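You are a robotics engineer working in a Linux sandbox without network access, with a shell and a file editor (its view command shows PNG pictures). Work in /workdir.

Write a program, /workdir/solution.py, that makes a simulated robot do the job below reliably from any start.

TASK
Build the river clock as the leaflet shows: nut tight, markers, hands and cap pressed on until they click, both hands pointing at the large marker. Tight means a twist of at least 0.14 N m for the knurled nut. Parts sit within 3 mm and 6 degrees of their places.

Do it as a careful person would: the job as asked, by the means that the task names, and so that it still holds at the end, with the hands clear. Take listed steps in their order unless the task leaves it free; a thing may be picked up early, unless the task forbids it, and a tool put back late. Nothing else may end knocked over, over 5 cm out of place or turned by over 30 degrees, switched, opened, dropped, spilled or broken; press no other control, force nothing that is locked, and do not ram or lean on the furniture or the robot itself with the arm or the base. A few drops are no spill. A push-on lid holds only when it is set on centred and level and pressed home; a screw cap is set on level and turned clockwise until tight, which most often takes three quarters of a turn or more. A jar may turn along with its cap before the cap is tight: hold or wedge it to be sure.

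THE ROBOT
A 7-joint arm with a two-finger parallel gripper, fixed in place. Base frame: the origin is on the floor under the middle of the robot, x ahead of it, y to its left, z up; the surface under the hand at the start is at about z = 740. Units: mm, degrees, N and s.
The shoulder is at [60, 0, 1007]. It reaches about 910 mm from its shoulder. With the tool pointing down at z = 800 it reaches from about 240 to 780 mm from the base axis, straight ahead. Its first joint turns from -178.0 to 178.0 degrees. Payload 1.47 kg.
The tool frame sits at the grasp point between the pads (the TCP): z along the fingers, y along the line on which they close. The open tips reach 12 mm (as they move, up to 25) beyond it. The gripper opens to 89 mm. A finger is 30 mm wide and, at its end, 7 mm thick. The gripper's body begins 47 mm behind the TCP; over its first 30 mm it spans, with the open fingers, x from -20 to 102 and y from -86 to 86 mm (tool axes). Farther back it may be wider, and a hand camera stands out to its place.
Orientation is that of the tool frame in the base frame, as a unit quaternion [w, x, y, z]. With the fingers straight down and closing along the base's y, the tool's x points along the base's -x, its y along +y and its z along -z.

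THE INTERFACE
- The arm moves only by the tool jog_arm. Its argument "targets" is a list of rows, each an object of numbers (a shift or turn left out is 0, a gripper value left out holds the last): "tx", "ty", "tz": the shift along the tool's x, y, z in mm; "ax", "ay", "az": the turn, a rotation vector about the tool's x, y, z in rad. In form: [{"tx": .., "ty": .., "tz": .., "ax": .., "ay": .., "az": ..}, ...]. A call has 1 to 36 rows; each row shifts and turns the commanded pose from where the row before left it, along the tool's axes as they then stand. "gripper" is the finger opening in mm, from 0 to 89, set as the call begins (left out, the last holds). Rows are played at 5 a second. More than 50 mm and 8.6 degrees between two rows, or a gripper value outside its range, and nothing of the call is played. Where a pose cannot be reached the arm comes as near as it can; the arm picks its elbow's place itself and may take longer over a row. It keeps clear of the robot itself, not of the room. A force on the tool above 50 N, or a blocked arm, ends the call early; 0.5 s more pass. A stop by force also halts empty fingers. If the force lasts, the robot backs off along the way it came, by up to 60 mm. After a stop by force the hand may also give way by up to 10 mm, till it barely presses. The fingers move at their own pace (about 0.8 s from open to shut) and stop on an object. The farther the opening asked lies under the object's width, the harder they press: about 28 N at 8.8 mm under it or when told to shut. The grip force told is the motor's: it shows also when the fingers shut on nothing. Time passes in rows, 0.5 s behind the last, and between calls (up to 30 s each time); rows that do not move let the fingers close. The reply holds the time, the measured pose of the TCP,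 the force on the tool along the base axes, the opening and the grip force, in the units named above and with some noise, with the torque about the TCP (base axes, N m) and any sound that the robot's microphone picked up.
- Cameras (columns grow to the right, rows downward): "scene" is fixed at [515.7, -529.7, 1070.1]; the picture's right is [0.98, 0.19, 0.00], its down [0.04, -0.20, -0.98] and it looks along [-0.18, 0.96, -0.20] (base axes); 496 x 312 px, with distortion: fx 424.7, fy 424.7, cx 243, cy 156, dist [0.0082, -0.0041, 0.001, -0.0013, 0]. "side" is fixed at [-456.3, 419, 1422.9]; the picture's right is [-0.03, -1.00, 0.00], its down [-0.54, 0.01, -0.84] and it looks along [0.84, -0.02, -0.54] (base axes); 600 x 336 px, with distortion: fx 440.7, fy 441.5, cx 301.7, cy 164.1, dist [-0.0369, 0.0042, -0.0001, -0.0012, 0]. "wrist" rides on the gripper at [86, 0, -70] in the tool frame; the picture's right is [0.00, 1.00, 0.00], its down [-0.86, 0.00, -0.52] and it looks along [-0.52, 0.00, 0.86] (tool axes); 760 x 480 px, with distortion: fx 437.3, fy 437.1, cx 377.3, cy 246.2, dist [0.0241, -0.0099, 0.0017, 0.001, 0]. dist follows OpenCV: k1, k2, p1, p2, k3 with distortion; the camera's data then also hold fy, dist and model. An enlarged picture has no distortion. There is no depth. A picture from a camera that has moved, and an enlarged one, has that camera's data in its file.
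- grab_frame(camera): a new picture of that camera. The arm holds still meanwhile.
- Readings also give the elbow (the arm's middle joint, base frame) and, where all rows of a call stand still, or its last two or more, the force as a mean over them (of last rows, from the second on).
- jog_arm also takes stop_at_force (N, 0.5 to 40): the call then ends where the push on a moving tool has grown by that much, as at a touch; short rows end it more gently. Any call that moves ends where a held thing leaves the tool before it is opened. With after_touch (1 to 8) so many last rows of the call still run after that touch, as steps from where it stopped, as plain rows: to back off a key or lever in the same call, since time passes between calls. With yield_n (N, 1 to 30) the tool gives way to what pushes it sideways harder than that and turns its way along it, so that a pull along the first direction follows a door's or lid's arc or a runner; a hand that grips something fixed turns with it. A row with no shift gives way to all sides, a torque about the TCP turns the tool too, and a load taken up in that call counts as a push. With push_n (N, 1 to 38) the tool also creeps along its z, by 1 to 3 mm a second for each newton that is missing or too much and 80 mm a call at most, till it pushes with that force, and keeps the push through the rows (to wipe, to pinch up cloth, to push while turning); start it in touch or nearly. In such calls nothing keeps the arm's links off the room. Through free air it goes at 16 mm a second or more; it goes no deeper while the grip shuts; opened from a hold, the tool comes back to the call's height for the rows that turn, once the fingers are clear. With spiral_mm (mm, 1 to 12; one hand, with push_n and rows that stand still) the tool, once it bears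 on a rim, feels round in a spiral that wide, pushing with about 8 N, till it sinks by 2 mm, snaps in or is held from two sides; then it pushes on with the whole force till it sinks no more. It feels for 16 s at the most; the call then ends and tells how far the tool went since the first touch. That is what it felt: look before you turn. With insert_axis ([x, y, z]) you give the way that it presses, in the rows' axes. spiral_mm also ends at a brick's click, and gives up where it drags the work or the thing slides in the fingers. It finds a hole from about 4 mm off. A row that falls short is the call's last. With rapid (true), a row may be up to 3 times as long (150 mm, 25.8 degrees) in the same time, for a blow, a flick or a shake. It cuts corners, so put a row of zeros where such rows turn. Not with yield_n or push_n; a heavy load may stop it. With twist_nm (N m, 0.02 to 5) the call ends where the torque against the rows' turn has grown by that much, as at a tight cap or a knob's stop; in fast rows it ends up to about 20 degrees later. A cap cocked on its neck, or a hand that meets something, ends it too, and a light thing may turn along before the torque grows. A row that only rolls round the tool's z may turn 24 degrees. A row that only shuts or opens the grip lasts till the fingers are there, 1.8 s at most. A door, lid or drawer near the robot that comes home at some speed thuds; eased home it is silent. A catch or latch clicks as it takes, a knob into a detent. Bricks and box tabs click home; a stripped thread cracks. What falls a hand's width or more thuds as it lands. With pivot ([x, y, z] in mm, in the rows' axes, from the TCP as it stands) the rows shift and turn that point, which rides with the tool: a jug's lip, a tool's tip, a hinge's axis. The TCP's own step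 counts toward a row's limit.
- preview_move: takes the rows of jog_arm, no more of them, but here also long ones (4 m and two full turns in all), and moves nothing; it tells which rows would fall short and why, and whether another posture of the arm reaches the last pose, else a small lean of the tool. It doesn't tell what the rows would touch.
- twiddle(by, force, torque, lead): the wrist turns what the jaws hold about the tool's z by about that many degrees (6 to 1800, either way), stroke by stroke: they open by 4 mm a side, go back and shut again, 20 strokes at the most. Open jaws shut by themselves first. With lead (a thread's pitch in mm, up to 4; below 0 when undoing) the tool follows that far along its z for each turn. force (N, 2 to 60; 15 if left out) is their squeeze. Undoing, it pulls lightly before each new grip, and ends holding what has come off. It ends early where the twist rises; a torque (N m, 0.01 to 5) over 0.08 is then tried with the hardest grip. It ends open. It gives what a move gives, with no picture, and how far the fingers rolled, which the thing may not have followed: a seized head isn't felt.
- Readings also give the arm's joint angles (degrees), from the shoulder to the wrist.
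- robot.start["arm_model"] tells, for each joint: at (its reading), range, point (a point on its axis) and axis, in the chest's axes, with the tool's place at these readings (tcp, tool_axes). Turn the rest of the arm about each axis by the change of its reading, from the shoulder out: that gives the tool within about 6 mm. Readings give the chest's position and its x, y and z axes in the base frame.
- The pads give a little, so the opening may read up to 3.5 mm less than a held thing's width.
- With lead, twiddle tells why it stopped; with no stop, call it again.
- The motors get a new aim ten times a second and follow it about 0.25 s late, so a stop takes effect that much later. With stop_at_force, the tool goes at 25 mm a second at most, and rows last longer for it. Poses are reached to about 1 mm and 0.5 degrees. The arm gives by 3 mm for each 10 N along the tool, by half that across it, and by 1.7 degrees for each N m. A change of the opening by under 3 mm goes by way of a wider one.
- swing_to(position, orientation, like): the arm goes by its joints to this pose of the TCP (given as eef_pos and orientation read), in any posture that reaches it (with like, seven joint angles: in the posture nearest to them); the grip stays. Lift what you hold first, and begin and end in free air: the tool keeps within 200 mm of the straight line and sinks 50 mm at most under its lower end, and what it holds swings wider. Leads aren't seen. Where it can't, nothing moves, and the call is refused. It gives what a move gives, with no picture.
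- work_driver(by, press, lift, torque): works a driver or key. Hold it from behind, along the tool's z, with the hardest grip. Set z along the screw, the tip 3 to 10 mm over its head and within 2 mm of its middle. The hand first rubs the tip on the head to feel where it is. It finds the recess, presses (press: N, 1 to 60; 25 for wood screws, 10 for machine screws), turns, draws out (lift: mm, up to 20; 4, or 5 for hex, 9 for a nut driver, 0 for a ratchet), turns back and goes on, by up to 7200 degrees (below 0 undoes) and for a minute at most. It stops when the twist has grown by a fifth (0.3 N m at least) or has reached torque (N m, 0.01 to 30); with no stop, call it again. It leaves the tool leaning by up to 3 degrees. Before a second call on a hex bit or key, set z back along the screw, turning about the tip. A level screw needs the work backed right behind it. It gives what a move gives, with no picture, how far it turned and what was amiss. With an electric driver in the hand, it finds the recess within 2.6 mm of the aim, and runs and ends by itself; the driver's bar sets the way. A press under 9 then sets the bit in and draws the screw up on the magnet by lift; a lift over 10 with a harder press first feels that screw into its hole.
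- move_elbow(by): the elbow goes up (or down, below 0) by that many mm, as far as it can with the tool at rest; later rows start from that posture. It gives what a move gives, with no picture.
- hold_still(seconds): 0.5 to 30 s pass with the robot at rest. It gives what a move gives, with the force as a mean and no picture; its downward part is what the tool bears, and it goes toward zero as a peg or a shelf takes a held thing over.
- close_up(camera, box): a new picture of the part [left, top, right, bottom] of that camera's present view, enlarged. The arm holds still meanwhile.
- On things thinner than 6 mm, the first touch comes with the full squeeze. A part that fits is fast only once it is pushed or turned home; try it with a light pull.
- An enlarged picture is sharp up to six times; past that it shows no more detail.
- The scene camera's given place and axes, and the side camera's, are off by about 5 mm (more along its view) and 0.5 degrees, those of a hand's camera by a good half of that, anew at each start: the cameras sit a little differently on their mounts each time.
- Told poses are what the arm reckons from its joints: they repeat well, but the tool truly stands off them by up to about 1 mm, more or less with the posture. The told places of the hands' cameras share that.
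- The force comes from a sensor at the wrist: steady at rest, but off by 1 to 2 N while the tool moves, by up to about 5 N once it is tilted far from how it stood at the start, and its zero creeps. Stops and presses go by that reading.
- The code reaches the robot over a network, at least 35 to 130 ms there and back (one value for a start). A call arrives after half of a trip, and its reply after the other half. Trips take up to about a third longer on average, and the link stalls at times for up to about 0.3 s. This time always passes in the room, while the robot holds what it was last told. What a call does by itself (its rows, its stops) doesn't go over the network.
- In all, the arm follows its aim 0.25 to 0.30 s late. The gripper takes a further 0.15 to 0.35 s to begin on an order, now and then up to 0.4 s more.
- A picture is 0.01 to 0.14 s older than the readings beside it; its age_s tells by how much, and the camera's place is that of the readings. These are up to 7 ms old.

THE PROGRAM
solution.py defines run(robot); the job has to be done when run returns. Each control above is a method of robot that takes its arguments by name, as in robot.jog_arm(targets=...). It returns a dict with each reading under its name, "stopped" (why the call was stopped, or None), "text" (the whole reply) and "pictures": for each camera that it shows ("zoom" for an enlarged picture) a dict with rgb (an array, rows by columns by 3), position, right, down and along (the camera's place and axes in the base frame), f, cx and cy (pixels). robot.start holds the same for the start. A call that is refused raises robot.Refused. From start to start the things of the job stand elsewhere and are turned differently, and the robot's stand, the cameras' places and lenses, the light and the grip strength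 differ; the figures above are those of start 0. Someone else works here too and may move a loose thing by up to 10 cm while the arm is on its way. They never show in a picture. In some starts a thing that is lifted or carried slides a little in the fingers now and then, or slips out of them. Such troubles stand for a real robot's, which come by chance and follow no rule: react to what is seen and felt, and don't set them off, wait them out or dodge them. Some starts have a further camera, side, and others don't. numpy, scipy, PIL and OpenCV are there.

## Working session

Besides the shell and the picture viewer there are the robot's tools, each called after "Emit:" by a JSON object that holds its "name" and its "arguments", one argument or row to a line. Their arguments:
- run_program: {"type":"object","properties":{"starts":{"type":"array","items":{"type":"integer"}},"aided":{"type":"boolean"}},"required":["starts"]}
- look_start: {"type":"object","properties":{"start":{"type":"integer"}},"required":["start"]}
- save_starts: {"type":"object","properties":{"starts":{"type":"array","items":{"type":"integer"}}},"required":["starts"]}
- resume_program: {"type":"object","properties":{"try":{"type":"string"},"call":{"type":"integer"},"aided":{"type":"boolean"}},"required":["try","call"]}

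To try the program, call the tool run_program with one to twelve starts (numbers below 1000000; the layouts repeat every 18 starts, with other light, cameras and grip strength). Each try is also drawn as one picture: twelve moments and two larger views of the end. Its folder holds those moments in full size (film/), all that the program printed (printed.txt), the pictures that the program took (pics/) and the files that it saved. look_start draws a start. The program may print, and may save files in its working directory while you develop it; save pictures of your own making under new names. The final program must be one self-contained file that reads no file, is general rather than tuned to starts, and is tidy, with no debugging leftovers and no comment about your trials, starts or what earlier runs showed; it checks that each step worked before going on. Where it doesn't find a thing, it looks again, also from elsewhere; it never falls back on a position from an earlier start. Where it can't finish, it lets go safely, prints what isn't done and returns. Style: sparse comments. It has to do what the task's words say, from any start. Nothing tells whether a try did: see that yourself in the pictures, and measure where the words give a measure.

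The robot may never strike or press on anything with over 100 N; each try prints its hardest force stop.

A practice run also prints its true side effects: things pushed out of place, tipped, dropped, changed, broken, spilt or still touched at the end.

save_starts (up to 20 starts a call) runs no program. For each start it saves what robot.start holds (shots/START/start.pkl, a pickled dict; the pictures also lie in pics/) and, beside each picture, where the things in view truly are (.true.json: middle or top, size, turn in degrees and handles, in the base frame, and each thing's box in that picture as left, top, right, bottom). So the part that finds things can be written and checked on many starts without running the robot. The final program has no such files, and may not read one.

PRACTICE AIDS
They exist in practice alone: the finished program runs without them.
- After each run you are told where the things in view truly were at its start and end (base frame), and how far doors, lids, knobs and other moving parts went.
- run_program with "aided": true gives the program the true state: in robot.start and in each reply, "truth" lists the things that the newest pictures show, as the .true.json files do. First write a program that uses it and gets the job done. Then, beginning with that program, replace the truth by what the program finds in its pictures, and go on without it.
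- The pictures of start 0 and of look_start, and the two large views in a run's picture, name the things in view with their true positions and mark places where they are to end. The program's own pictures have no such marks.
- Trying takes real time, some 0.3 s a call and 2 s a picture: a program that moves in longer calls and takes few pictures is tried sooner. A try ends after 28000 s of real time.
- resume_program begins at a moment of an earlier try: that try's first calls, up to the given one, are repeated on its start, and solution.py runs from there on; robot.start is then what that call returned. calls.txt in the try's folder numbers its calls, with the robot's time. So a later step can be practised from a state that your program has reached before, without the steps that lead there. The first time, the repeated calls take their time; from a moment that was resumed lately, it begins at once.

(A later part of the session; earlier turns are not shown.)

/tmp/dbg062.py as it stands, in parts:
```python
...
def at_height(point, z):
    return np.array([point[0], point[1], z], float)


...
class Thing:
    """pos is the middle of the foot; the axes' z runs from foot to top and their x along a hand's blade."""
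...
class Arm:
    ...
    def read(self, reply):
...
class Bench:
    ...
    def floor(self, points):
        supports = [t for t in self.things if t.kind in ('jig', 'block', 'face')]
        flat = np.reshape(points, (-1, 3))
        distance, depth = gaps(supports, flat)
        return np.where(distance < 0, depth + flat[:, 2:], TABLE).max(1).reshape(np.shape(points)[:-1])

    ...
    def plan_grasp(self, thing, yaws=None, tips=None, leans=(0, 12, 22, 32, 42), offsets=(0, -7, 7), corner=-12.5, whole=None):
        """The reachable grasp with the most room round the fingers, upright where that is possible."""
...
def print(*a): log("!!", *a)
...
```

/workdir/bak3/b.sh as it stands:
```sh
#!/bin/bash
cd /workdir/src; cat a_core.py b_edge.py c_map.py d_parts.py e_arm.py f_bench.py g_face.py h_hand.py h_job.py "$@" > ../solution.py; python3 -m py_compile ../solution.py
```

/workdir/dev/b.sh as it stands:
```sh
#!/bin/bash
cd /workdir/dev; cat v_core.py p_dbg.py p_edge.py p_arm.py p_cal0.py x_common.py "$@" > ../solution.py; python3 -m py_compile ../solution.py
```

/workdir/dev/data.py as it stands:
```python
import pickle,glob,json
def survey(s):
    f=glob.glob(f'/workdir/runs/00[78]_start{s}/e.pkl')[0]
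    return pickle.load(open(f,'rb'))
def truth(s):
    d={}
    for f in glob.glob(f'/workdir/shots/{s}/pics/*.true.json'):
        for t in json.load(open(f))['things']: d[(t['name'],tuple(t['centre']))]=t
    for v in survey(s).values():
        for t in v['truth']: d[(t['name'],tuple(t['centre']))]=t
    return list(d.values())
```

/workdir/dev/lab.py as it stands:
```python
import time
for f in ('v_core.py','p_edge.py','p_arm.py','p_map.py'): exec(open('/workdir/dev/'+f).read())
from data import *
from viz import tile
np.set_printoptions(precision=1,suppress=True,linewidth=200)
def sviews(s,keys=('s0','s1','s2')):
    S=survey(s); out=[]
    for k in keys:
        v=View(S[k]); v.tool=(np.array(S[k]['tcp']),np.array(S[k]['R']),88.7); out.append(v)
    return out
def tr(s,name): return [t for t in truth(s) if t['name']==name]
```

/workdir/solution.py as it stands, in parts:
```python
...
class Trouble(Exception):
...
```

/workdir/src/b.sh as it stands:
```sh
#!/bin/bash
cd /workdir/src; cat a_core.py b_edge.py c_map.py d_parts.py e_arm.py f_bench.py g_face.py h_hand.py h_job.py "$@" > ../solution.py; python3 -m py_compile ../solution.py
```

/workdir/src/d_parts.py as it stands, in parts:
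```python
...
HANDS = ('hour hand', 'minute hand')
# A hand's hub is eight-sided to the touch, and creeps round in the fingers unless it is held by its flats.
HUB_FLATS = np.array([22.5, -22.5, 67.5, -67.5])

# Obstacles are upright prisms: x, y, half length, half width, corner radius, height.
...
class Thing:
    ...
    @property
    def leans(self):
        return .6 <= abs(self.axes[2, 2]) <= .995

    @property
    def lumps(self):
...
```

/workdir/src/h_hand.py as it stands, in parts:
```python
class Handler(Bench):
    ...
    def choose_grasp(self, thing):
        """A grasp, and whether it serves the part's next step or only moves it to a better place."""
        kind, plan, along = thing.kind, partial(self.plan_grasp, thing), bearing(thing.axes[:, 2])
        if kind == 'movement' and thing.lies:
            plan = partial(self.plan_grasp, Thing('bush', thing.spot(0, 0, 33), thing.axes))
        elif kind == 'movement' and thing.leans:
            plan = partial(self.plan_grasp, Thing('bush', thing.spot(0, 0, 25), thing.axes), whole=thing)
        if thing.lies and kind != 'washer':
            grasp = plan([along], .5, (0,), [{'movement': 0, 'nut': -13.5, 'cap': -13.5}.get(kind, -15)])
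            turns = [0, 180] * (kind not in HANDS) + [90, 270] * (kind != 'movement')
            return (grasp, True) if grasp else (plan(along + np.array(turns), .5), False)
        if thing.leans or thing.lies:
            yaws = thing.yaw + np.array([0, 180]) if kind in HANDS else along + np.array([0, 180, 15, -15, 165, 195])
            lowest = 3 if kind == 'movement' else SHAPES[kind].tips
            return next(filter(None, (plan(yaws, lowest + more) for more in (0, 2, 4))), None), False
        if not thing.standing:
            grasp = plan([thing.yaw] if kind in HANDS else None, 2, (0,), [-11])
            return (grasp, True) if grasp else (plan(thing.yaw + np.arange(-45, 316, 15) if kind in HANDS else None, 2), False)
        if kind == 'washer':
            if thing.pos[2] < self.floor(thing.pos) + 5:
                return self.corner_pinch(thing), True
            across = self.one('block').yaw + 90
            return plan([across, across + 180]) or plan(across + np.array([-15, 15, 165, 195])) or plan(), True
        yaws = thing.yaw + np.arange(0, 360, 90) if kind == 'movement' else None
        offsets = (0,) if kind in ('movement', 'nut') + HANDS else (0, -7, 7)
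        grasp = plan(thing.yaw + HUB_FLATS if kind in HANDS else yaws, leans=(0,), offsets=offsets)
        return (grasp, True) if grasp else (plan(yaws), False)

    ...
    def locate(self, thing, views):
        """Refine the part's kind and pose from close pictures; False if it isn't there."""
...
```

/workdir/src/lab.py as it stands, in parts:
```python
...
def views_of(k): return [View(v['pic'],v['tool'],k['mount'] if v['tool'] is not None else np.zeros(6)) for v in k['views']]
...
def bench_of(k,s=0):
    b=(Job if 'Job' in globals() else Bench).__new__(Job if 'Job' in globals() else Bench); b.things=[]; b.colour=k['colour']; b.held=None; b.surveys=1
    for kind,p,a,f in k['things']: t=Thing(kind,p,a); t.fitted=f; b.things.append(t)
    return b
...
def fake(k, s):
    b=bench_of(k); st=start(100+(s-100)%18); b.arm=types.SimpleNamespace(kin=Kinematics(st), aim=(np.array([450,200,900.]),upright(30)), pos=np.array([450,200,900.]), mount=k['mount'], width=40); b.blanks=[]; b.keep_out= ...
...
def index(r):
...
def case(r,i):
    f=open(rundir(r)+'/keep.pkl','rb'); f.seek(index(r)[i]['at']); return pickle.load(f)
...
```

```bash
cd /workdir/src; cp -r ../src ../bak5 2>/dev/null; python3 - <<'E'
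import re
p='d_parts.py'; s=open(p).read()
old="""    def leans(self):
        return .6 <= abs(self.axes[2, 2]) <= .995
"""
new="""    def leans(self):
        \"\"\"An overturned hand tips a little toward its blade, which doesn't count.\"\"\"
        return abs(self.axes[2, 2]) >= .6 and (-.95 if self.kind in HANDS else -.995) <= self.axes[2, 2] <= .995
"""
assert old in s; open(p,'w').write(s.replace(old,new))
p='h_hand.py'; s=open(p).read()
old="""            return (grasp, True) if grasp else (plan(thing.yaw + np.arange(-45, 316, 15) if kind in HANDS else None, 2), False)
"""
new="""            return (grasp, True) if grasp else (plan(thing.yaw + LENGTHWISE if kind in HANDS else None, 2), False)
"""
assert old in s; s=s.replace(old,new)
old="along + np.array([0, 180, 15, -15, 165, 195])"
assert old in s; s=s.replace(old,"along + LENGTHWISE")
open(p,'w').write(s)
p='d_parts.py'; s=open(p).read()
old="HUB_FLATS = np.array([22.5, -22.5, 67.5, -67.5])\n"
s=s.replace(old, old+"LENGTHWISE = np.array([0, 180, 15, -15, 165, 195])\n")
open(p,'w').write(s)
E
./b.sh; cat h_job.py; cat t39.py
```

```text
class Job(Handler):
    """The steps of the leaflet."""
    attempts = 8

    def __init__(self, robot):
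        super().__init__(robot)
        self.pinched = []
        self.doubts = []
        self.mishaps = (Trouble, robot.Refused, ValueError, cv2.error)

    def prepare(self):
        for _ in range(3):
            if not all(self.one(kind) for kind in ('face', 'leaflet', 'block')):
                self.survey()
        if not self.one('face'):
            raise Trouble('the face is not in sight')
        jig = self.one('jig')
        for turn in (0, -40, 40):
            views = self.close_ups(jig.spot(0, 0, 6), jig.yaw + 90 + turn, 0, 185, 62, 89)
            jig.pos, jig.axes, share = fit_edges(views, jig_edges, jig.pos, jig.axes, [3, 3, .5, 0, 0, 2], (3.5, 2, 1.2, .6, .4))
            if share > .4:
                jig.fitted = True
                return
        raise Trouble('the nest cannot be made out')

    def clear_jig(self):
        self.clear(lambda t: t.kind != 'movement' and gaps([self.one('jig')], t.middle[None])[0].min() < 0)

    def seat_movement(self):
        jig = self.one('jig')
        self.clear_jig()
        self.fetch('movement')
        if self.lower(jig.pos, self.best_yaw(jig.pos, jig.yaw + np.array([90, 0, 180])), 10, 3) > 3:
            raise Trouble('the movement does not go into the nest')
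        movement = self.let_go(jig.pos)
        views = self.close_ups(jig.spot(0, 0, 30), jig.yaw + 90, 0, 190, 52, 66)
        movement.pos, movement.axes, share = fit_edges(views, movement_edges, jig.pos, jig.axes, [2, 2, .5, 0, 0, 2])
        if share < .4 or apart(movement.pos, jig.pos) > 2.5:
            raise Trouble('the movement does not sit in the nest')
        movement.pos[2], movement.fitted = jig.pos[2], True

    def sight_face(self, turn=0):
        face = self.one('face')
        self.go_to_look(*self.viewpoint(face.spot(0, 0, 14), self.one('jig').yaw + 90 + turn, 0, 215), 80)
        return self.fit_dots(face, self.sight_dots(self.arm.look(), face))

    def look_at_face(self):
        if not any(self.sight_face(turn) for turn in (0, -60, 60)):
            raise Trouble('the face is not where it was')

    def pinch_path(self, pinch):
        """Poses from over the rest to clear of the jig, each with the fingers' opening."""
        face, movement, axes = self.one('face'), self.one('movement'), self.one('jig').axes
        shift, turn = movement.pos - face.pos, wrap(bearing(axes[:, 0]) - face.yaw)
        carry = [pinch.carrying(at_height(face.pos + shift * s, TABLE + 100), rot_z(face.yaw + turn * s)) for s in (.33, .66)]
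        parts = [*pinch.picking(face), carry, *pinch.placing(movement.pos, axes)]
        return [(*pose, width) for part, width in zip(parts, (36, 36, 36, 22, 14, 14, 14, 14, 23)) for pose in part]

    def rank_pinches(self):
        """Ways to take the face that the arm reaches, with the low points that the gripper sweeps, best first."""
        face, kin, ranked = self.one('face'), self.arm.kin, []
        fixed = [t for t in self.things if t.kind in ('jig', 'block', 'leaflet')] + [rest_of(face)]
        for pinch in (Pinch(angle, side) for angle in range(165, 355, 5) for side in (1, -1)):
            path = self.pinch_path(pinch)
            points = np.vstack([pos + tool_points(width) @ axes.T for pos, axes, width in path])
            points = points[points[:, 2] < TABLE + 42]
            distance, depth = gaps(fixed, points)
            room = np.where(depth > -1, distance, 99).min()
            margin = kin.margin([pose[:2] for pose in path]) if room > 1.5 else -1
            if margin > 5:
                ranked.append((min(margin, 25) + 2 * min(room, 5) - 4 * sum(touches(t, points) for t in self.loose()), pinch, points))
        return [r[1:] for r in sorted(ranked, key=lambda r: -r[0])]

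    def reach_for_face(self):
        """Bring the gripper, turned on its side, over the rim of the face."""
        arm, face = self.arm, self.one('face')
        for pinch, points in [r for r in self.rank_pinches() if all(abs(r[0].angle - a) > 7 for a in self.pinched)][:6]:
            self.keep_out = points[::7]
            self.clear(lambda t: touches(t, points))
            path = [pose[:2] for pose in self.pinch_path(pinch)]
            if self.change_posture(*path[0], 36) and arm.can_follow(path):
                self.pinched.append(pinch.angle)
                if not self.fit_dots(face, self.sight_dots(arm.look(), face)):
                    break
                face.pos[2] = TABLE + 24
                return pinch
        raise Trouble('the face cannot be reached')

    def carry_face(self, pinch):
        """Pinch the face and leave it on the shaft, or else back on its rest."""
        arm = self.arm
        down, under, lift, close, up = pinch.picking(self.one('face'))
        if arm.jog(down, rest=1) and arm.jog(under, step=8, rest=1, stop_at_force=6.):
            arm.jog(lift, turn=5, rest=1)
            arm.grip(22)
            arm.jog(close, turn=5, rest=1)
            if abs(arm.grip(0, rest=3) - 13) < 3:
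                if arm.jog(up, step=10, turn=3) and self.thread_face(pinch):
                    return
                if arm.width < 10:
                    arm.jog([(arm.pos - 30 * arm.axes[:, 2] + rise * UP, arm.axes) for rise in (5, 90)], step=15)
                    raise Trouble('the face slipped out of the fingers')
                arm.jog(up[::-1] + close, step=10, turn=3)
            arm.grip(22)
            arm.jog(lift[-1:], turn=5)
            arm.grip(36)
            arm.jog(lift[::-1], turn=5)
        arm.jog(under[:1] + down[::-1], step=15)
        raise Trouble('the face could not be brought onto the shaft')

    def sight_held_face(self, pinch):
        """Measure how the face sits in the pinch; gives the shaft's foot as the same pictures show it."""
        arm, movement = self.arm, self.one('movement')
        views = [arm.look()] + [arm.enlarge(np.array([377, row]), np.array([127, 80])) for row in (80, 220, 400)]
        axes = arm.axes @ pinch.hold[1].T
        pos, axes = sight_rim(views, arm.pos - axes @ pinch.hold[0], axes)
        pinch.hold = (arm.pos - pos) @ axes, axes.T @ arm.axes
        shaft = fit_edges(views[2:3], turned([(5, 19, 43.5)] + SHAFT[1:], spacing=.3), movement.pos, np.eye(3), [0, 3, 3, 0, 0, 0],
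                          (3, 2, 1.2, .6, .4), rot_z(bearing(movement.pos - views[0].pos)))
        return at_height(shaft.pos, movement.pos[2]), heading(bearing(movement.pos - views[0].pos))

    def thread_face(self, pinch):
        """Lower the held face over the shaft, feeling for it along the line of sight, and slip out from under it."""
        arm, jig, movement = self.arm, self.one('jig'), self.one('movement')
        (pos, tool), = pinch.placing(movement.pos, jig.axes)[0]
        if not arm.jog([(pos + 8 * UP, tool), (pos, tool)], step=20, turn=4, rest=2):
            return False
        arm.true_up()
        shaft, ray = self.sight_held_face(pinch)
        for along in (0, -2.5, 2.5, -5, 5):
            over, thread, leave = pinch.placing(shaft + along * ray, jig.axes)
            arm.jog(over, step=8, turn=3, rest=1)
            arm.true_up()
            short = arm.feel(thread, 4., step=3, turn=2)
            if arm.width < 10:
                return False
            if short < 5:
                face = self.one('face')
                self.things = [t for t in self.things if t.kind != 'rest'] + [rest_of(face)]
                face.pos, face.axes = movement.pos + 18 * UP, jig.axes
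                arm.grip(23)
                arm.jog(leave[:3], step=5, turn=3, stop_at_force=8.)
                arm.jog(leave[2:])
                return True
        arm.jog(over, step=8, turn=3)
        return False

    def face_is_seated(self):
        face, jig, place = self.one('face'), self.one('jig'), self.one('movement').pos + 18 * UP
        face.pos, face.axes = place, jig.axes
        return (self.sight_face() and apart(face.pos, place) < 3 and abs(face.pos[2] - place[2]) < 1.5
                and abs(wrap(face.yaw - jig.yaw)) < 3.5)

    def square_face(self):
        """Push the flat into line with the sides of the open fingers, just over the fence, going the way that it must turn."""
        arm, jig = self.arm, self.one('jig')
        axes, height = upright(jig.yaw + 90), 29.5 + tip_reach(66)
        aside = 25 * np.sign(wrap(self.one('face').yaw - jig.yaw))
        self.go(jig.spot(aside, -104, height + 22), axes, width=66)
        if arm.move(jig.spot(aside, -104, height), step=8, stop_at_force=4.):
            arm.jog([(jig.spot(aside, -97.5, height), axes), (jig.spot(0, -87.5, height), axes)], step=2.5, stop_at_force=8.)
        arm.jog([(arm.aim[0] - 12 * jig.axes[:, 1] + rise * UP, axes) for rise in (0, 30)], step=10)

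    def seat_face(self):
        if apart(self.one('face').pos, self.one('movement').pos) > 25:
            self.clear_jig()
            self.look_at_face()
            if abs(self.one('face').pos[2] - TABLE - 24) > 4:
                raise Trouble('the face is off its rest')
            self.carry_face(self.reach_for_face())
            self.turn_upright()
        for attempt in range(5):
            if attempt:
                self.square_face()
            if self.face_is_seated():
                self.one('face').fitted = True
                return
        raise Trouble('the face does not lie on the movement')

    def look_at_shaft(self, stack=(), half=26):
        """Measure the shaft, with the parts that are on it as (radius, bottom, top); gives the pictures."""
        movement, top = self.one('movement'), max([33] + [s[2] for s in stack])
        sections = list(stack) + [(radius, max(low, top), high) for radius, low, high in SHAFT if high > top + 2]
        views = self.close_ups(movement.spot(0, 0, 50), self.one('jig').yaw + 90, 0, 165, half, 50)
        fit = fit_edges(views, turned(sections, spacing=.5), movement.pos, movement.axes, [1.5, 1.5, .4, 0, 0, 0], (1.6, 1, .6, .4))
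        if fit.share > .5:
            movement.pos = at_height(fit.pos, movement.pos[2])
        return views

    def record(self, kind, foot):
        """Count the part as fitted, and forget what was taken for it."""
        self.things = [t for t in self.things if t.kind != kind] + [Thing(kind, foot)]
        self.things[-1].fitted = True

    def washer_is_on(self):
        views, foot = self.look_at_shaft(), self.one('movement').spot(0, 0, 32)
        fit = fit_edges(views, lambda _: ring(12.5, 2), foot, np.eye(3), [1, 1, 1, 0, 0, 0], (2, 1.2, .6, .4))
        fields = [edge_field(view, foot, blur=.25) for view in views]
        return agreement(views, fields, Thing('washer', fit.pos)) > .35 and np.linalg.norm(fit.pos - foot) < 2.5

    def seat_washer(self):
        movement = self.one('movement')
        if not self.washer_is_on():
            self.fetch('washer')
            foot, yaws = movement.spot(0, 0, 32), self.one('jig').yaw + self.askew() + np.array([90, 60, 120, 30])
            if self.lower(foot, self.best_yaw(foot, yaws), 39, 9) > 9:
                raise Trouble('the washer does not go on the shaft')
            self.let_go(foot)
            if not self.washer_is_on():
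                raise Trouble('the washer does not lie on the face')
        self.record('washer', movement.spot(0, 0, 32))

    def nut_height(self):
        """How high the nut is on the shaft, or None."""
        views, movement = self.look_at_shaft(STACK[:1]), self.one('movement')
        fit = max((fit_edges(views, SHAPES['nut'].edges, movement.spot(0, 0, height), np.eye(3), [.5, .5, 1, 0, 0, 0], (1.3, .7, .4))
                   for height in (34, 36.5, 39, 41.5)), key=lambda f: f.share)
        area = brass_area(views, [brass_mask(view, fit.pos) for view in views], Thing('nut', fit.pos))
        return fit.pos[2] - movement.pos[2] if area > 60 else None

    def grip_nut(self, yaw):
        """Take a new hold with the wrist wound back."""
        arm, pos = self.arm, self.one('movement').spot(0, 0, 36.6 + tip_reach(22))
        arm.grip(32)
        arm.roll(wrap(yaw - yaw_and_lean(arm.aim[1])[0] - 120) + 120)
        arm.move(pos, upright(yaw), step=10, rest=1)
        arm.true_up()
        arm.move(pos, upright(yaw), rest=3)
        arm.zero()
        if abs(arm.grip(0) - 22) > 2.5:
            raise Trouble('the fingers missed the nut')

    def tighten(self, yaw):
        """Turn on slowly; the fingers ride over the knurl before they could strip the thread. Gives the twist reached."""
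        arm, twists = self.arm, []
        self.grip_nut(yaw)
        arm.roll(-160, turn=6)
        for _ in range(14):
            arm.roll(-5, rest=1)
            twists.append(arm.twist)
        return sorted(twists)[-2]

    def seat_nut(self):
        arm, movement = self.arm, self.one('movement')
        yaw, twists = arm.kin.azimuth(movement.pos) + 115, [0]
        if self.nut_height() is None:
            self.fetch('nut')
            if self.lower(movement.spot(0, 0, 39.5), yaw, 32, 3) > 3:
                raise Trouble('the nut does not reach the thread')
            self.held = None
            arm.rise(-1.5)
            arm.roll(-230, lead=1., twist_nm=.08)
        else:
            self.go(movement.spot(0, 0, 85 + tip_reach(32)), upright(yaw), width=32)
        self.record('nut', movement.spot(0, 0, 34))
        for _ in range(16):
            self.grip_nut(yaw)
            if not arm.roll(-230, lead=1., twist_nm=.08):
                twists.append(self.tighten(yaw))
            if max(twists) > .165 or sum(twist > .1 for twist in twists) == 3:
                break
        arm.grip(32)
        arm.rise(45, step=15)
        height = self.nut_height()
        if max(twists) < .115 or height is None or height > 38:
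            raise Trouble('the nut does not get tight')
        if max(twists) < .135:
            self.doubts.append(f'the fingers could twist the nut with only {max(twists):.2f} N m')
        self.look_at_face()

    def press_home(self, foot, yaw, above):
        """Press the held part on until it clicks, giving way to what pushes it sideways."""
        arm, kind = self.arm, self.held.kind
        for _ in range(3):
            self.lower(foot, yaw, above, 2.5)
            for _ in range(12):
                if arm.snapped() or arm.push > 20:
                    break
                arm.move(arm.aim[0] + .12 * at_height(arm.force - arm.unloaded[0], 0) - 1.6 * UP, rest=1)
            if arm.snapped():
                return self.let_go(foot)
            arm.move(at_height(arm.aim[0], arm.pos[2] + above), step=4, stop_at_force=6.)
        raise Trouble(f'the {kind} does not click')

    def is_seated(self, part):
        """Whether the part is seen in its place; the way that a hand points is measured as well."""
        is_hand, azimuth = part.kind in HANDS, self.one('jig').yaw + 90
        for turn in (0, -35):
            views = self.close_ups(part.middle, azimuth + turn, 0, 175, 55 if is_hand else 25, 50)
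            fit = max((fit_edges(views, SHAPES[part.kind].edges, part.pos, axes, [2, 2, 2, 0, 0, 3 * is_hand])
                       for axes in (blade_turns(views, part, [0]) if is_hand else [part.axes])), key=lambda f: f.share)
            if fit.share > .45 and np.linalg.norm(fit.pos - part.pos) < 3:
                part.axes = fit.axes
                return True
        return False

    def click_on(self, foot, above, yaws):
        """Fit the held part at foot, with the gripper turned one of these ways."""
        part = self.press_home(foot, self.best_yaw(foot, yaws), above)
        if not self.arm.snapped():
            raise Trouble(f'the {part.kind} came loose again')
        part.fitted = True
        if not self.is_seated(part):
            self.doubts.append(f'the {part.kind} clicked but is not seen in its place')

    def seat_marker(self, kind, angle):
        self.look_at_face()
        face = self.one('face')
        foot, yaws = face.pos + 62 * heading(face.yaw + angle) + 6.7 * UP, face.yaw + 90 + np.array([0, -30, 30, -60, 60, -90, 90])
        self.fetch(kind)
        self.click_on(foot, 11, yaws)

    def seat_hand(self, kind, level):
        """A hand that doesn't point at the large marker is taken off and set anew."""
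        self.look_at_face()
        twelve, height = self.one('face').yaw + 90, SEATS[kind]
        for _ in range(3):
            hand = self.one(kind)
            if hand and hand.fitted:
                self.take(hand, self.choose_grasp(hand)[0])
            else:
                self.look_at_shaft(STACK[1:level])
                self.fetch(kind)
            self.click_on(self.one('movement').spot(0, 0, height), 71 - height, [twelve - self.twist()])
            error = abs(wrap(self.one(kind).yaw - twelve))
            if error < 3.5:
                return
        self.doubts.append(f'the {kind} points {error:.0f} degrees past the large marker')

    def seat_cap(self):
        self.look_at_shaft(STACK[2:])
        self.fetch('cap')
        self.click_on(self.one('movement').spot(0, 0, SEATS['cap']), 8, self.one('jig').yaw + np.array([90, 60, 120]))

    def steps(self):
        markers = [(f'marker at {hour}', partial(self.seat_marker, 'large marker' if hour == 12 else 'small marker', 90 - 30 * hour))
                   for hour in (3, 6, 9, 12)]
        return [('survey', self.prepare), ('movement', self.seat_movement), ('face', self.seat_face), ('washer', self.seat_washer),
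                ('nut', self.seat_nut), *markers, ('hour hand', partial(self.seat_hand, 'hour hand', 2)),
                ('minute hand', partial(self.seat_hand, 'minute hand', 3)), ('cap', self.seat_cap)]

    def persist(self, name, step):
        """Try a step until it works, getting free and looking over the bench again after each mishap."""
        for attempt in range(self.attempts):
            try:
                if attempt:
                    self.get_free()
                    self.blanks = []
                    self.survey()
                return step()
            except self.mishaps as trouble:
                print(f'{name}: {trouble}')
        raise Trouble(f'{self.attempts} attempts at the {name} failed')

    def withdraw(self):
        for _ in range(3):
            try:
                self.get_free()
                self.arm.move(at_height(self.arm.aim[0], max(self.arm.aim[0][2], TABLE + 250)))
                return
            except self.mishaps as trouble:
                print(trouble)


def run(robot):
    job = Job(robot)
    left = job.steps()
    try:
        job.find_jig()
        while left:
            job.persist(*left[0])
            left.pop(0)
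        print('; '.join(job.doubts) or 'The clock is built.')
    except Exception as trouble:
        print(f'Stopped: {trouble}. Not done: {", ".join(name for name, _ in left)}.')
    job.withdraw()
from lab import *
for r in ('063_start134','063_start130','063_start132','063_start136','063_start128','063_start140','063_start126'):
  I=index(r)
  for i in [i for i,k in enumerate(I) if k['name']=='locate movement'][1:4 if '134' in r else 2]:
    k=case(r,i); b=bench_of(k); V=views_of(k); t=Thing('movement',at_height(k['guess'][0],b.floor(k['guess'][0])))
    t0=time.time(); ok=b.locate(t,V); T=[x for x in k['truth'] if x['name']=='clock movement'][0]
    print(r,i,ok,t.pos,t.axes[:,2],round(t.yaw),T['centre'],T['foot_top_z'],T['tilt'],'%.1fs'%(time.time()-t0))
    if ok:
        b=fake(k,int(r[-3:])); b.things=[x for x in b.things if x.kind!='movement']+[t]; print('   ',b.choose_grasp(t))
```

```bash
cd /workdir/src; cat > t40.py <<'E'
from lab import *
for r,name in (('064_start135','hour hand'),('064_start129','minute hand')):
  I=index(r)
  for i in [i for i,k in enumerate(I) if k['name']=='locate '+name][-2:]:
    k=case(r,i); b=bench_of(k); V=views_of(k); t=Thing(name,at_height(k['guess'][0],b.floor(k['guess'][0])))
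    ok=b.locate(t,V)
    print(r,i,ok,t.pos,t.axes[:,2],round(t.yaw),t.standing,t.leans,t.lies)
    if ok:
        b=fake(k,int(r[-3:])); b.things=[x for x in b.things if x.kind!=name]+[t]; print('   ',b.choose_grasp(t))
for z in (1,.99,.7,.5,-.5,-.7,-.96,-.99,-1):
    s=math.sqrt(1-z*z); A=np.array([[z,0,s],[0,1,0],[-s,0,z]])
    print(z,[(Thing(k,[0,0,0],A).leans) for k in ('cap','hour hand')])
E
timeout 120 python3 t40.py
```

```text
064_start135 67 True [500.7 313.9 748.2] [ 0.  0. -1.] -133 False False False
    (None, False)
064_start135 70 True [502.  315.3 748.9] [ 0.  0. -1.] -132 False False False
    (None, False)
064_start129 187 True [600.1 254.8 748.9] [-0.1 -0.  -1. ] 28 False False False
    (Grasp(pos=array([609.2, 259.9, 768.6]), yaw=27.890036541958416, lean=0, width=14, opening=27, squeeze=0), True)
064_start129 189 True [599.5 255.4 749.6] [-0.2  0.  -1. ] 25 False False False
    (Grasp(pos=array([608.8, 260.1, 769.3]), yaw=25.090255590112378, lean=0, width=14, opening=27, squeeze=0), True)
1 [np.False_, np.False_]
0.99 [np.True_, np.True_]
0.7 [np.True_, np.True_]
0.5 [np.False_, np.False_]
-0.5 [np.False_, np.False_]
-0.7 [np.True_, np.True_]
-0.96 [np.True_, np.False_]
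-0.99 [np.True_, np.False_]
-1 [np.False_, np.False_]
```

```bash
cd /workdir/src; cat > t41.py <<'E'
from lab import *
r,name='064_start135','hour hand'
I=index(r)
i=[i for i,k in enumerate(I) if k['name']=='locate '+name][-1]
k=case(r,i); b=bench_of(k); V=views_of(k); t=Thing(name,at_height(k['guess'][0],b.floor(k['guess'][0])))
ok=b.locate(t,V)
b=fake(k,int(r[-3:])); b.things=[x for x in b.things if x.kind!=name]+[t]
for x in b.things: print(x.kind,x.pos,round(x.yaw))
for d in range(0,360,15):
    print(d,b.plan_grasp(t,[t.yaw+d],2))
E
timeout 120 python3 t41.py
```

```text
face [379.2 350.1 770. ] -47
jig [378.8 350.  751.4] -45
movement [378.7 349.8 751.4] -45
rest [216.7 456.  740. ] -59
bar [502.8  56.4 757. ] 130
washer [378.6 350.8 783.4] 0
nut [378.7 350.9 785.4] 0
small marker [422.1 305.4 776.6] 1
small marker [334.  307.7 776.8] 34
small marker [336.8 395.3 776.6] -9
large marker [424.8 392.6 776.4] 1
leaflet [529.3 409.5 740. ] -47
block [449.3 117.5 740. ] 130
minute hand [658.  190.2 740. ] 94
cap [497.  181.5 740.6] 0
hour hand [502.  315.3 748.9] -132
0 None
15 None
30 None
45 None
60 Grasp(pos=array([504.2, 308.6, 771.2]), yaw=-71.67861369727476, lean=12, width=16, opening=23, squeeze=0)
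75 Grasp(pos=array([505.8, 309.4, 768.6]), yaw=-56.678613697274756, lean=0, width=16, opening=29, squeeze=0)
90 Grasp(pos=array([507.2, 310.6, 768.6]), yaw=-41.678613697274756, lean=0, width=16, opening=29, squeeze=0)
105 Grasp(pos=array([508.3, 312.1, 771.2]), yaw=-26.678613697274756, lean=12, width=16, opening=29, squeeze=0)
120 None
135 None
150 None
165 None
180 None
195 None
210 None
225 None
240 None
255 Grasp(pos=array([505.8, 309.4, 768.6]), yaw=123.32138630272524, lean=0, width=16, opening=29, squeeze=0)
270 Grasp(pos=array([507.2, 310.6, 768.6]), yaw=138.32138630272524, lean=0, width=16, opening=29, squeeze=0)
285 Grasp(pos=array([508.6, 311.9, 772.2]), yaw=153.32138630272524, lean=42, width=16, opening=29, squeeze=0)
300 None
315 None
330 None
345 None
```

```bash
cd /workdir; wc solution.py; grep -n "#\|\"\"\"\|print(\|open(\|import " solution.py | cut -c1-190; python3 - <<'E'
import ast,re
s=open('/workdir/solution.py').read(); t=ast.parse(s)
names=[n.name for n in ast.walk(t) if isinstance(n,(ast.FunctionDef,ast.ClassDef))]
names+=[x.id for n in t.body if isinstance(n,ast.Assign) for tt in n.targets for x in ast.walk(tt) if isinstance(x,ast.Name)]
names+=[a.asname or a.name for n in t.body if isinstance(n,(ast.Import,ast.ImportFrom)) for a in n.names]
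print('unused',[n for n in set(names) if len(re.findall(r'\b'+re.escape(n)+r'\b',s))<2])
print(max(len(l) for l in s.splitlines()))
E
python3 -m pyflakes solution.py 2>&1 | head
```

```text
  2070  13076 104916 solution.py
1:"""Builds the river clock: movement, face, washer, nut, markers, hour hand, minute hand, cap."""
2:import math
3:from collections import namedtuple
4:from functools import partial
5:from itertools import islice, product, zip_longest
7:import cv2
8:import numpy as np
9:from scipy import ndimage
10:from scipy.optimize import least_squares
11:from scipy.spatial.transform import Rotation
58:    """A picture with its camera; mount is the correction of the camera's place (mm) and turn (degrees)."""
98:# Edge models are rows of a point and the edge's direction there.
121:    """The edges that an eye sees of a part made of (radius, bottom, top) cylinders."""
144:    """For each model point: the picture's edge across it, the normal there and the edge's strength."""
164:    """Shift and turn a model, by about spread (mm and degrees along frame), onto the edges in the pictures."""
210:    """Logarithm of the commonest warm colour in the picture."""
224:    """Brightness, green over red and blue over green against the bench, and what is burnt out."""
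227:    # A burnt-out channel is taken to be as strong as it would be on wood.
307:    """Pictures of the bench, laid onto level planes to search them for patterns of (colour, region, weight) terms."""
315:        """How much of each colour the points show, trusting steep views most."""
325:        """Which points of a grid lie within the outline of the largest wooden area."""
347:        """Score, place and yaw of the best match within reach of centre."""
359:        """Scores and places of a round pattern, best first."""
412:    """The shaft and the case's silhouette."""
424:# tips: how far above the part's foot the finger tips take it; lumps: convex pieces that make up its body.
459:# A hand's hub is eight-sided to the touch, and creeps round in the fingers unless it is held by its flats.
463:# Obstacles are upright prisms: x, y, half length, half width, corner radius, height.
479:    """pos is the middle of the foot; the axes' z runs from foot to top and their x along a hand's blade."""
503:        """An overturned hand tips a little toward its blade, which doesn't count."""
512:        """From the middle down to the lowest point."""
523:        """Rows of x, y, yaw, half length, half width, corner radius, top."""
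536:    """For each point and solid: the level distance between them, and how far the point lies under the solid's top."""
567:# Parts are searched for in pictures at a quarter of their size: by their edges, brass ones by their colour as well.
577:    """1 on brass, -1 off it, and little on the other lumps."""
588:    """Cosine and sine of twice the edges' direction; 0 where there are none and on the other lumps."""
597:    """Places on the part's edges in the small picture, and the field that is due there."""
605:    """How well the part's edges run along those of the pictures, up to 1."""
612:    """How many mm2 more of the part's outline lie on brass than off it."""
618:    """How well the part fits with its middle at each place of the small picture."""
632:    """Shift a part to where it fits the pictures best; gives how well it does."""
641:    """The likeliest axes for a hand whose hub is in place; the grain and the river's shores can look like a blade too."""
649:    """Groups of the ways that such a part may be turned, each with whether it rests like that on a level floor."""
675:    """Fit the part to the edges in the pictures; gives the share of them that is found."""
688:    """The part near the place, or None. It stands on one of its kind's floors, or lies or leans by these rises over the first."""
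711:    """The part, if it sits on the shaft at its seat or a little over it."""
722:    """Tool pointing down with its camera toward yaw; lean swings the fingers toward that side."""
732:    """Tool pointing along yaw, dipped, closing up and down; camera on its left (side 1) or right."""
759:        """Joint angles near the seed with the elbow up, or None."""
787:        """How far the joints stay from their limits and from a stretched elbow along a path."""
821:        """Count forces and sounds from now."""
847:        """Straight lines through the poses; False if the arm stopped or fell short."""
858:        """Go down through the poses until something lasting is in the way; gives how far short the tool stays."""
874:        """Turn about the fingers, anticlockwise from above, following a thread of that pitch."""
880:        """In free air: let the reckoned aim follow the readings, as the robot's own aim drifts from it."""
912:        """Enlarged picture that holds a ball of that radius round the point."""
929:    """Pixel of the white dot within a few mm of the point, or None."""
949:    """What stands where, and how the arm gets about among it."""
977:        """Level distance from the gripper to the things that it reaches down to; it may just touch the floor."""
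990:        """Travel as low as the things on the way allow, turning the way that the wrist can."""
1026:        """Swing to a pose with the wrist set another way, high up and away from the leaflet."""
1041:        """Near its shoulder the arm may drift into a mirrored posture, in which its readings are off; that is undone."""
1047:        """Pose that has the target in the middle of the picture, or as nearly as the arm reaches."""
1075:        """Look over the whole bench, each time from other places."""
1091:        # kind: height of what is seen, height of the foot, grid step, least score
1165:        """The face's dots that the picture shows, as places on the face and pixels."""
1175:        """Fit the face's pose, and the camera's mount if it is free, to sighted dots; False if they don't agree."""
1192:        """Find how the hand camera sits from views of the face's dots, and which side of the face is the flat."""
1207:        """The reachable grasp with the most room round the fingers, upright where that is possible."""
1239:        """Enlarged pictures of the target from two sides, the last with the camera toward yaw if there is room."""
1259:    """A hold on the face's rim from the side; angle is round the face, and the fingers point a little past its middle."""
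1268:        """Tool pose with the lower pad under the rim of a face at that pose."""
1277:        """The face's pose when this side is raised: it pivots on the far edge of its rest and slides away."""
1285:        """Poses to come down, slide under the rim, lift it, close in, and raise the face."""
1296:        """Poses to thread the face on, tilted so that the knuckles stay high, and to slip out from under it."""
1305:    """Changes of tone along and across the rim, on a fan of rays in the plane of the pinch; later views take over."""
1316:    """The pose of a pinched face near the given one, from how thick its rim looks, the river's shores and the flat's corners."""
1325:    # Places in the plane are complex numbers: the tool's z and x, from the camera.
1351:    """Takes parts, carries them and sets them down."""
1360:        """A grasp, and whether it serves the part's next step or only moves it to a better place."""
1388:        """A washer that lies flat is taken with the fingers' corners, the gripper leaning far over to one side."""
1411:        """The heights at which such a part may stand there."""
1420:        """Refine the part's kind and pose from close pictures; False if it isn't there."""
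1445:        """Look at a part from close by; one that isn't there is struck off, and the bench searched anew."""
1489:        """How far the held part seems to be under its place in the fingers, and how far turned."""
1505:        """Tool pose, its camera toward yaw, at which the held part rests on the spot."""
1510:        """Which way the held part points, against the tool's yaw."""
1515:        """How far the gripper stays turned from straight ahead, where the wrist can't lean as far as it does."""
1528:        """Bring the held part down to its place from that height, feeling for the way in; gives how high it ends."""
1545:        """Take the load off, open and rise; gives the part as it is taken to stand."""
1563:        """Bare places on the bench within easy reach, best first."""
1583:        """Set the held part down with the gripper leaning far over, which turns the part by as much."""
1601:        """Turn the held part toward upright; one that must turn far is set on the face, where the gripper can hang over the edge."""
1609:        """The loose thing to try first for such a part; any that lies on the clock comes before the others."""
1614:        """Look where a survey can't tell a dropped part from those that are fitted."""
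1621:        """Find such a part and take it, first moving it or standing it up if it can't be fitted as it is."""
1681:        """Put down what the fingers still hold and rise."""
1696:    """The steps of the leaflet."""
1746:        """Poses from over the rest to clear of the jig, each with the fingers' opening."""
1754:        """Ways to take the face that the arm reaches, with the low points that the gripper sweeps, best first."""
1769:        """Bring the gripper, turned on its side, over the rim of the face."""
1784:        """Pinch the face and leave it on the shaft, or else back on its rest."""
1806:        """Measure how the face sits in the pinch; gives the shaft's foot as the same pictures show it."""
1817:        """Lower the held face over the shaft, feeling for it along the line of sight, and slip out from under it."""
1849:        """Push the flat into line with the sides of the open fingers, just over the fence, going the way that it must turn."""
1875:        """Measure the shaft, with the parts that are on it as (radius, bottom, top); gives the pictures."""
1885:        """Count the part as fitted, and forget what was taken for it."""
1908:        """How high the nut is on the shaft, or None."""
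1916:        """Take a new hold with the wrist wound back."""
1928:        """Turn on slowly; the fingers ride over the knurl before they could strip the thread. Gives the twist reached."""
1966:        """Press the held part on until it clicks, giving way to what pushes it sideways."""
1980:        """Whether the part is seen in its place; the way that a hand points is measured as well."""
1992:        """Fit the held part at foot, with the gripper turned one of these ways."""
2008:        """A hand that doesn't point at the large marker is taken off and set anew."""
2037:        """Try a step until it works, getting free and looking over the bench again after each mishap."""
2046:                print(f'{name}: {trouble}')
2056:                print(trouble)
2067:        print('; '.join(job.doubts) or 'The clock is built.')
2069:        print(f'Stopped: {trouble}. Not done: {", ".join(name for name, _ in left)}.')
unused []
139
python3.13: No module named pyflakes
```

```bash
cd /workdir/src; python3 - <<'E'
p='h_job.py'; s=open(p).read()
old="""            raise Trouble('the nut does not get tight')
"""
new=old+"""        print(f'The nut was twisted with {max(twists):.2f} N m.')
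"""
assert old in s; s=s.replace(old,new)
old="""            self.doubts.append(f'the fingers could twist the nut with only {max(twists):.2f} N m')
"""
new="""            self.doubts.append('the fingers could not twist the nut as hard as asked')
"""
assert old in s; s=s.replace(old,new)
s=s.replace("if max(twists) < .135:","if max(twists) < .14:")
open(p,'w').write(s)
E
./b.sh; cp ../solution.py ../solution_065.py; grep -n "twists" ../solution.py
```

```text
1929:        arm, twists = self.arm, []
1934:            twists.append(arm.twist)
1935:        return sorted(twists)[-2]
1939:        yaw, twists = arm.kin.azimuth(movement.pos) + 115, [0]
1953:                twists.append(self.tighten(yaw))
1954:            if max(twists) > .165 or sum(twist > .1 for twist in twists) == 3:
1959:        if max(twists) < .115 or height is None or height > 38:
1961:        print(f'The nut was twisted with {max(twists):.2f} N m.')
1962:        if max(twists) < .14:
```

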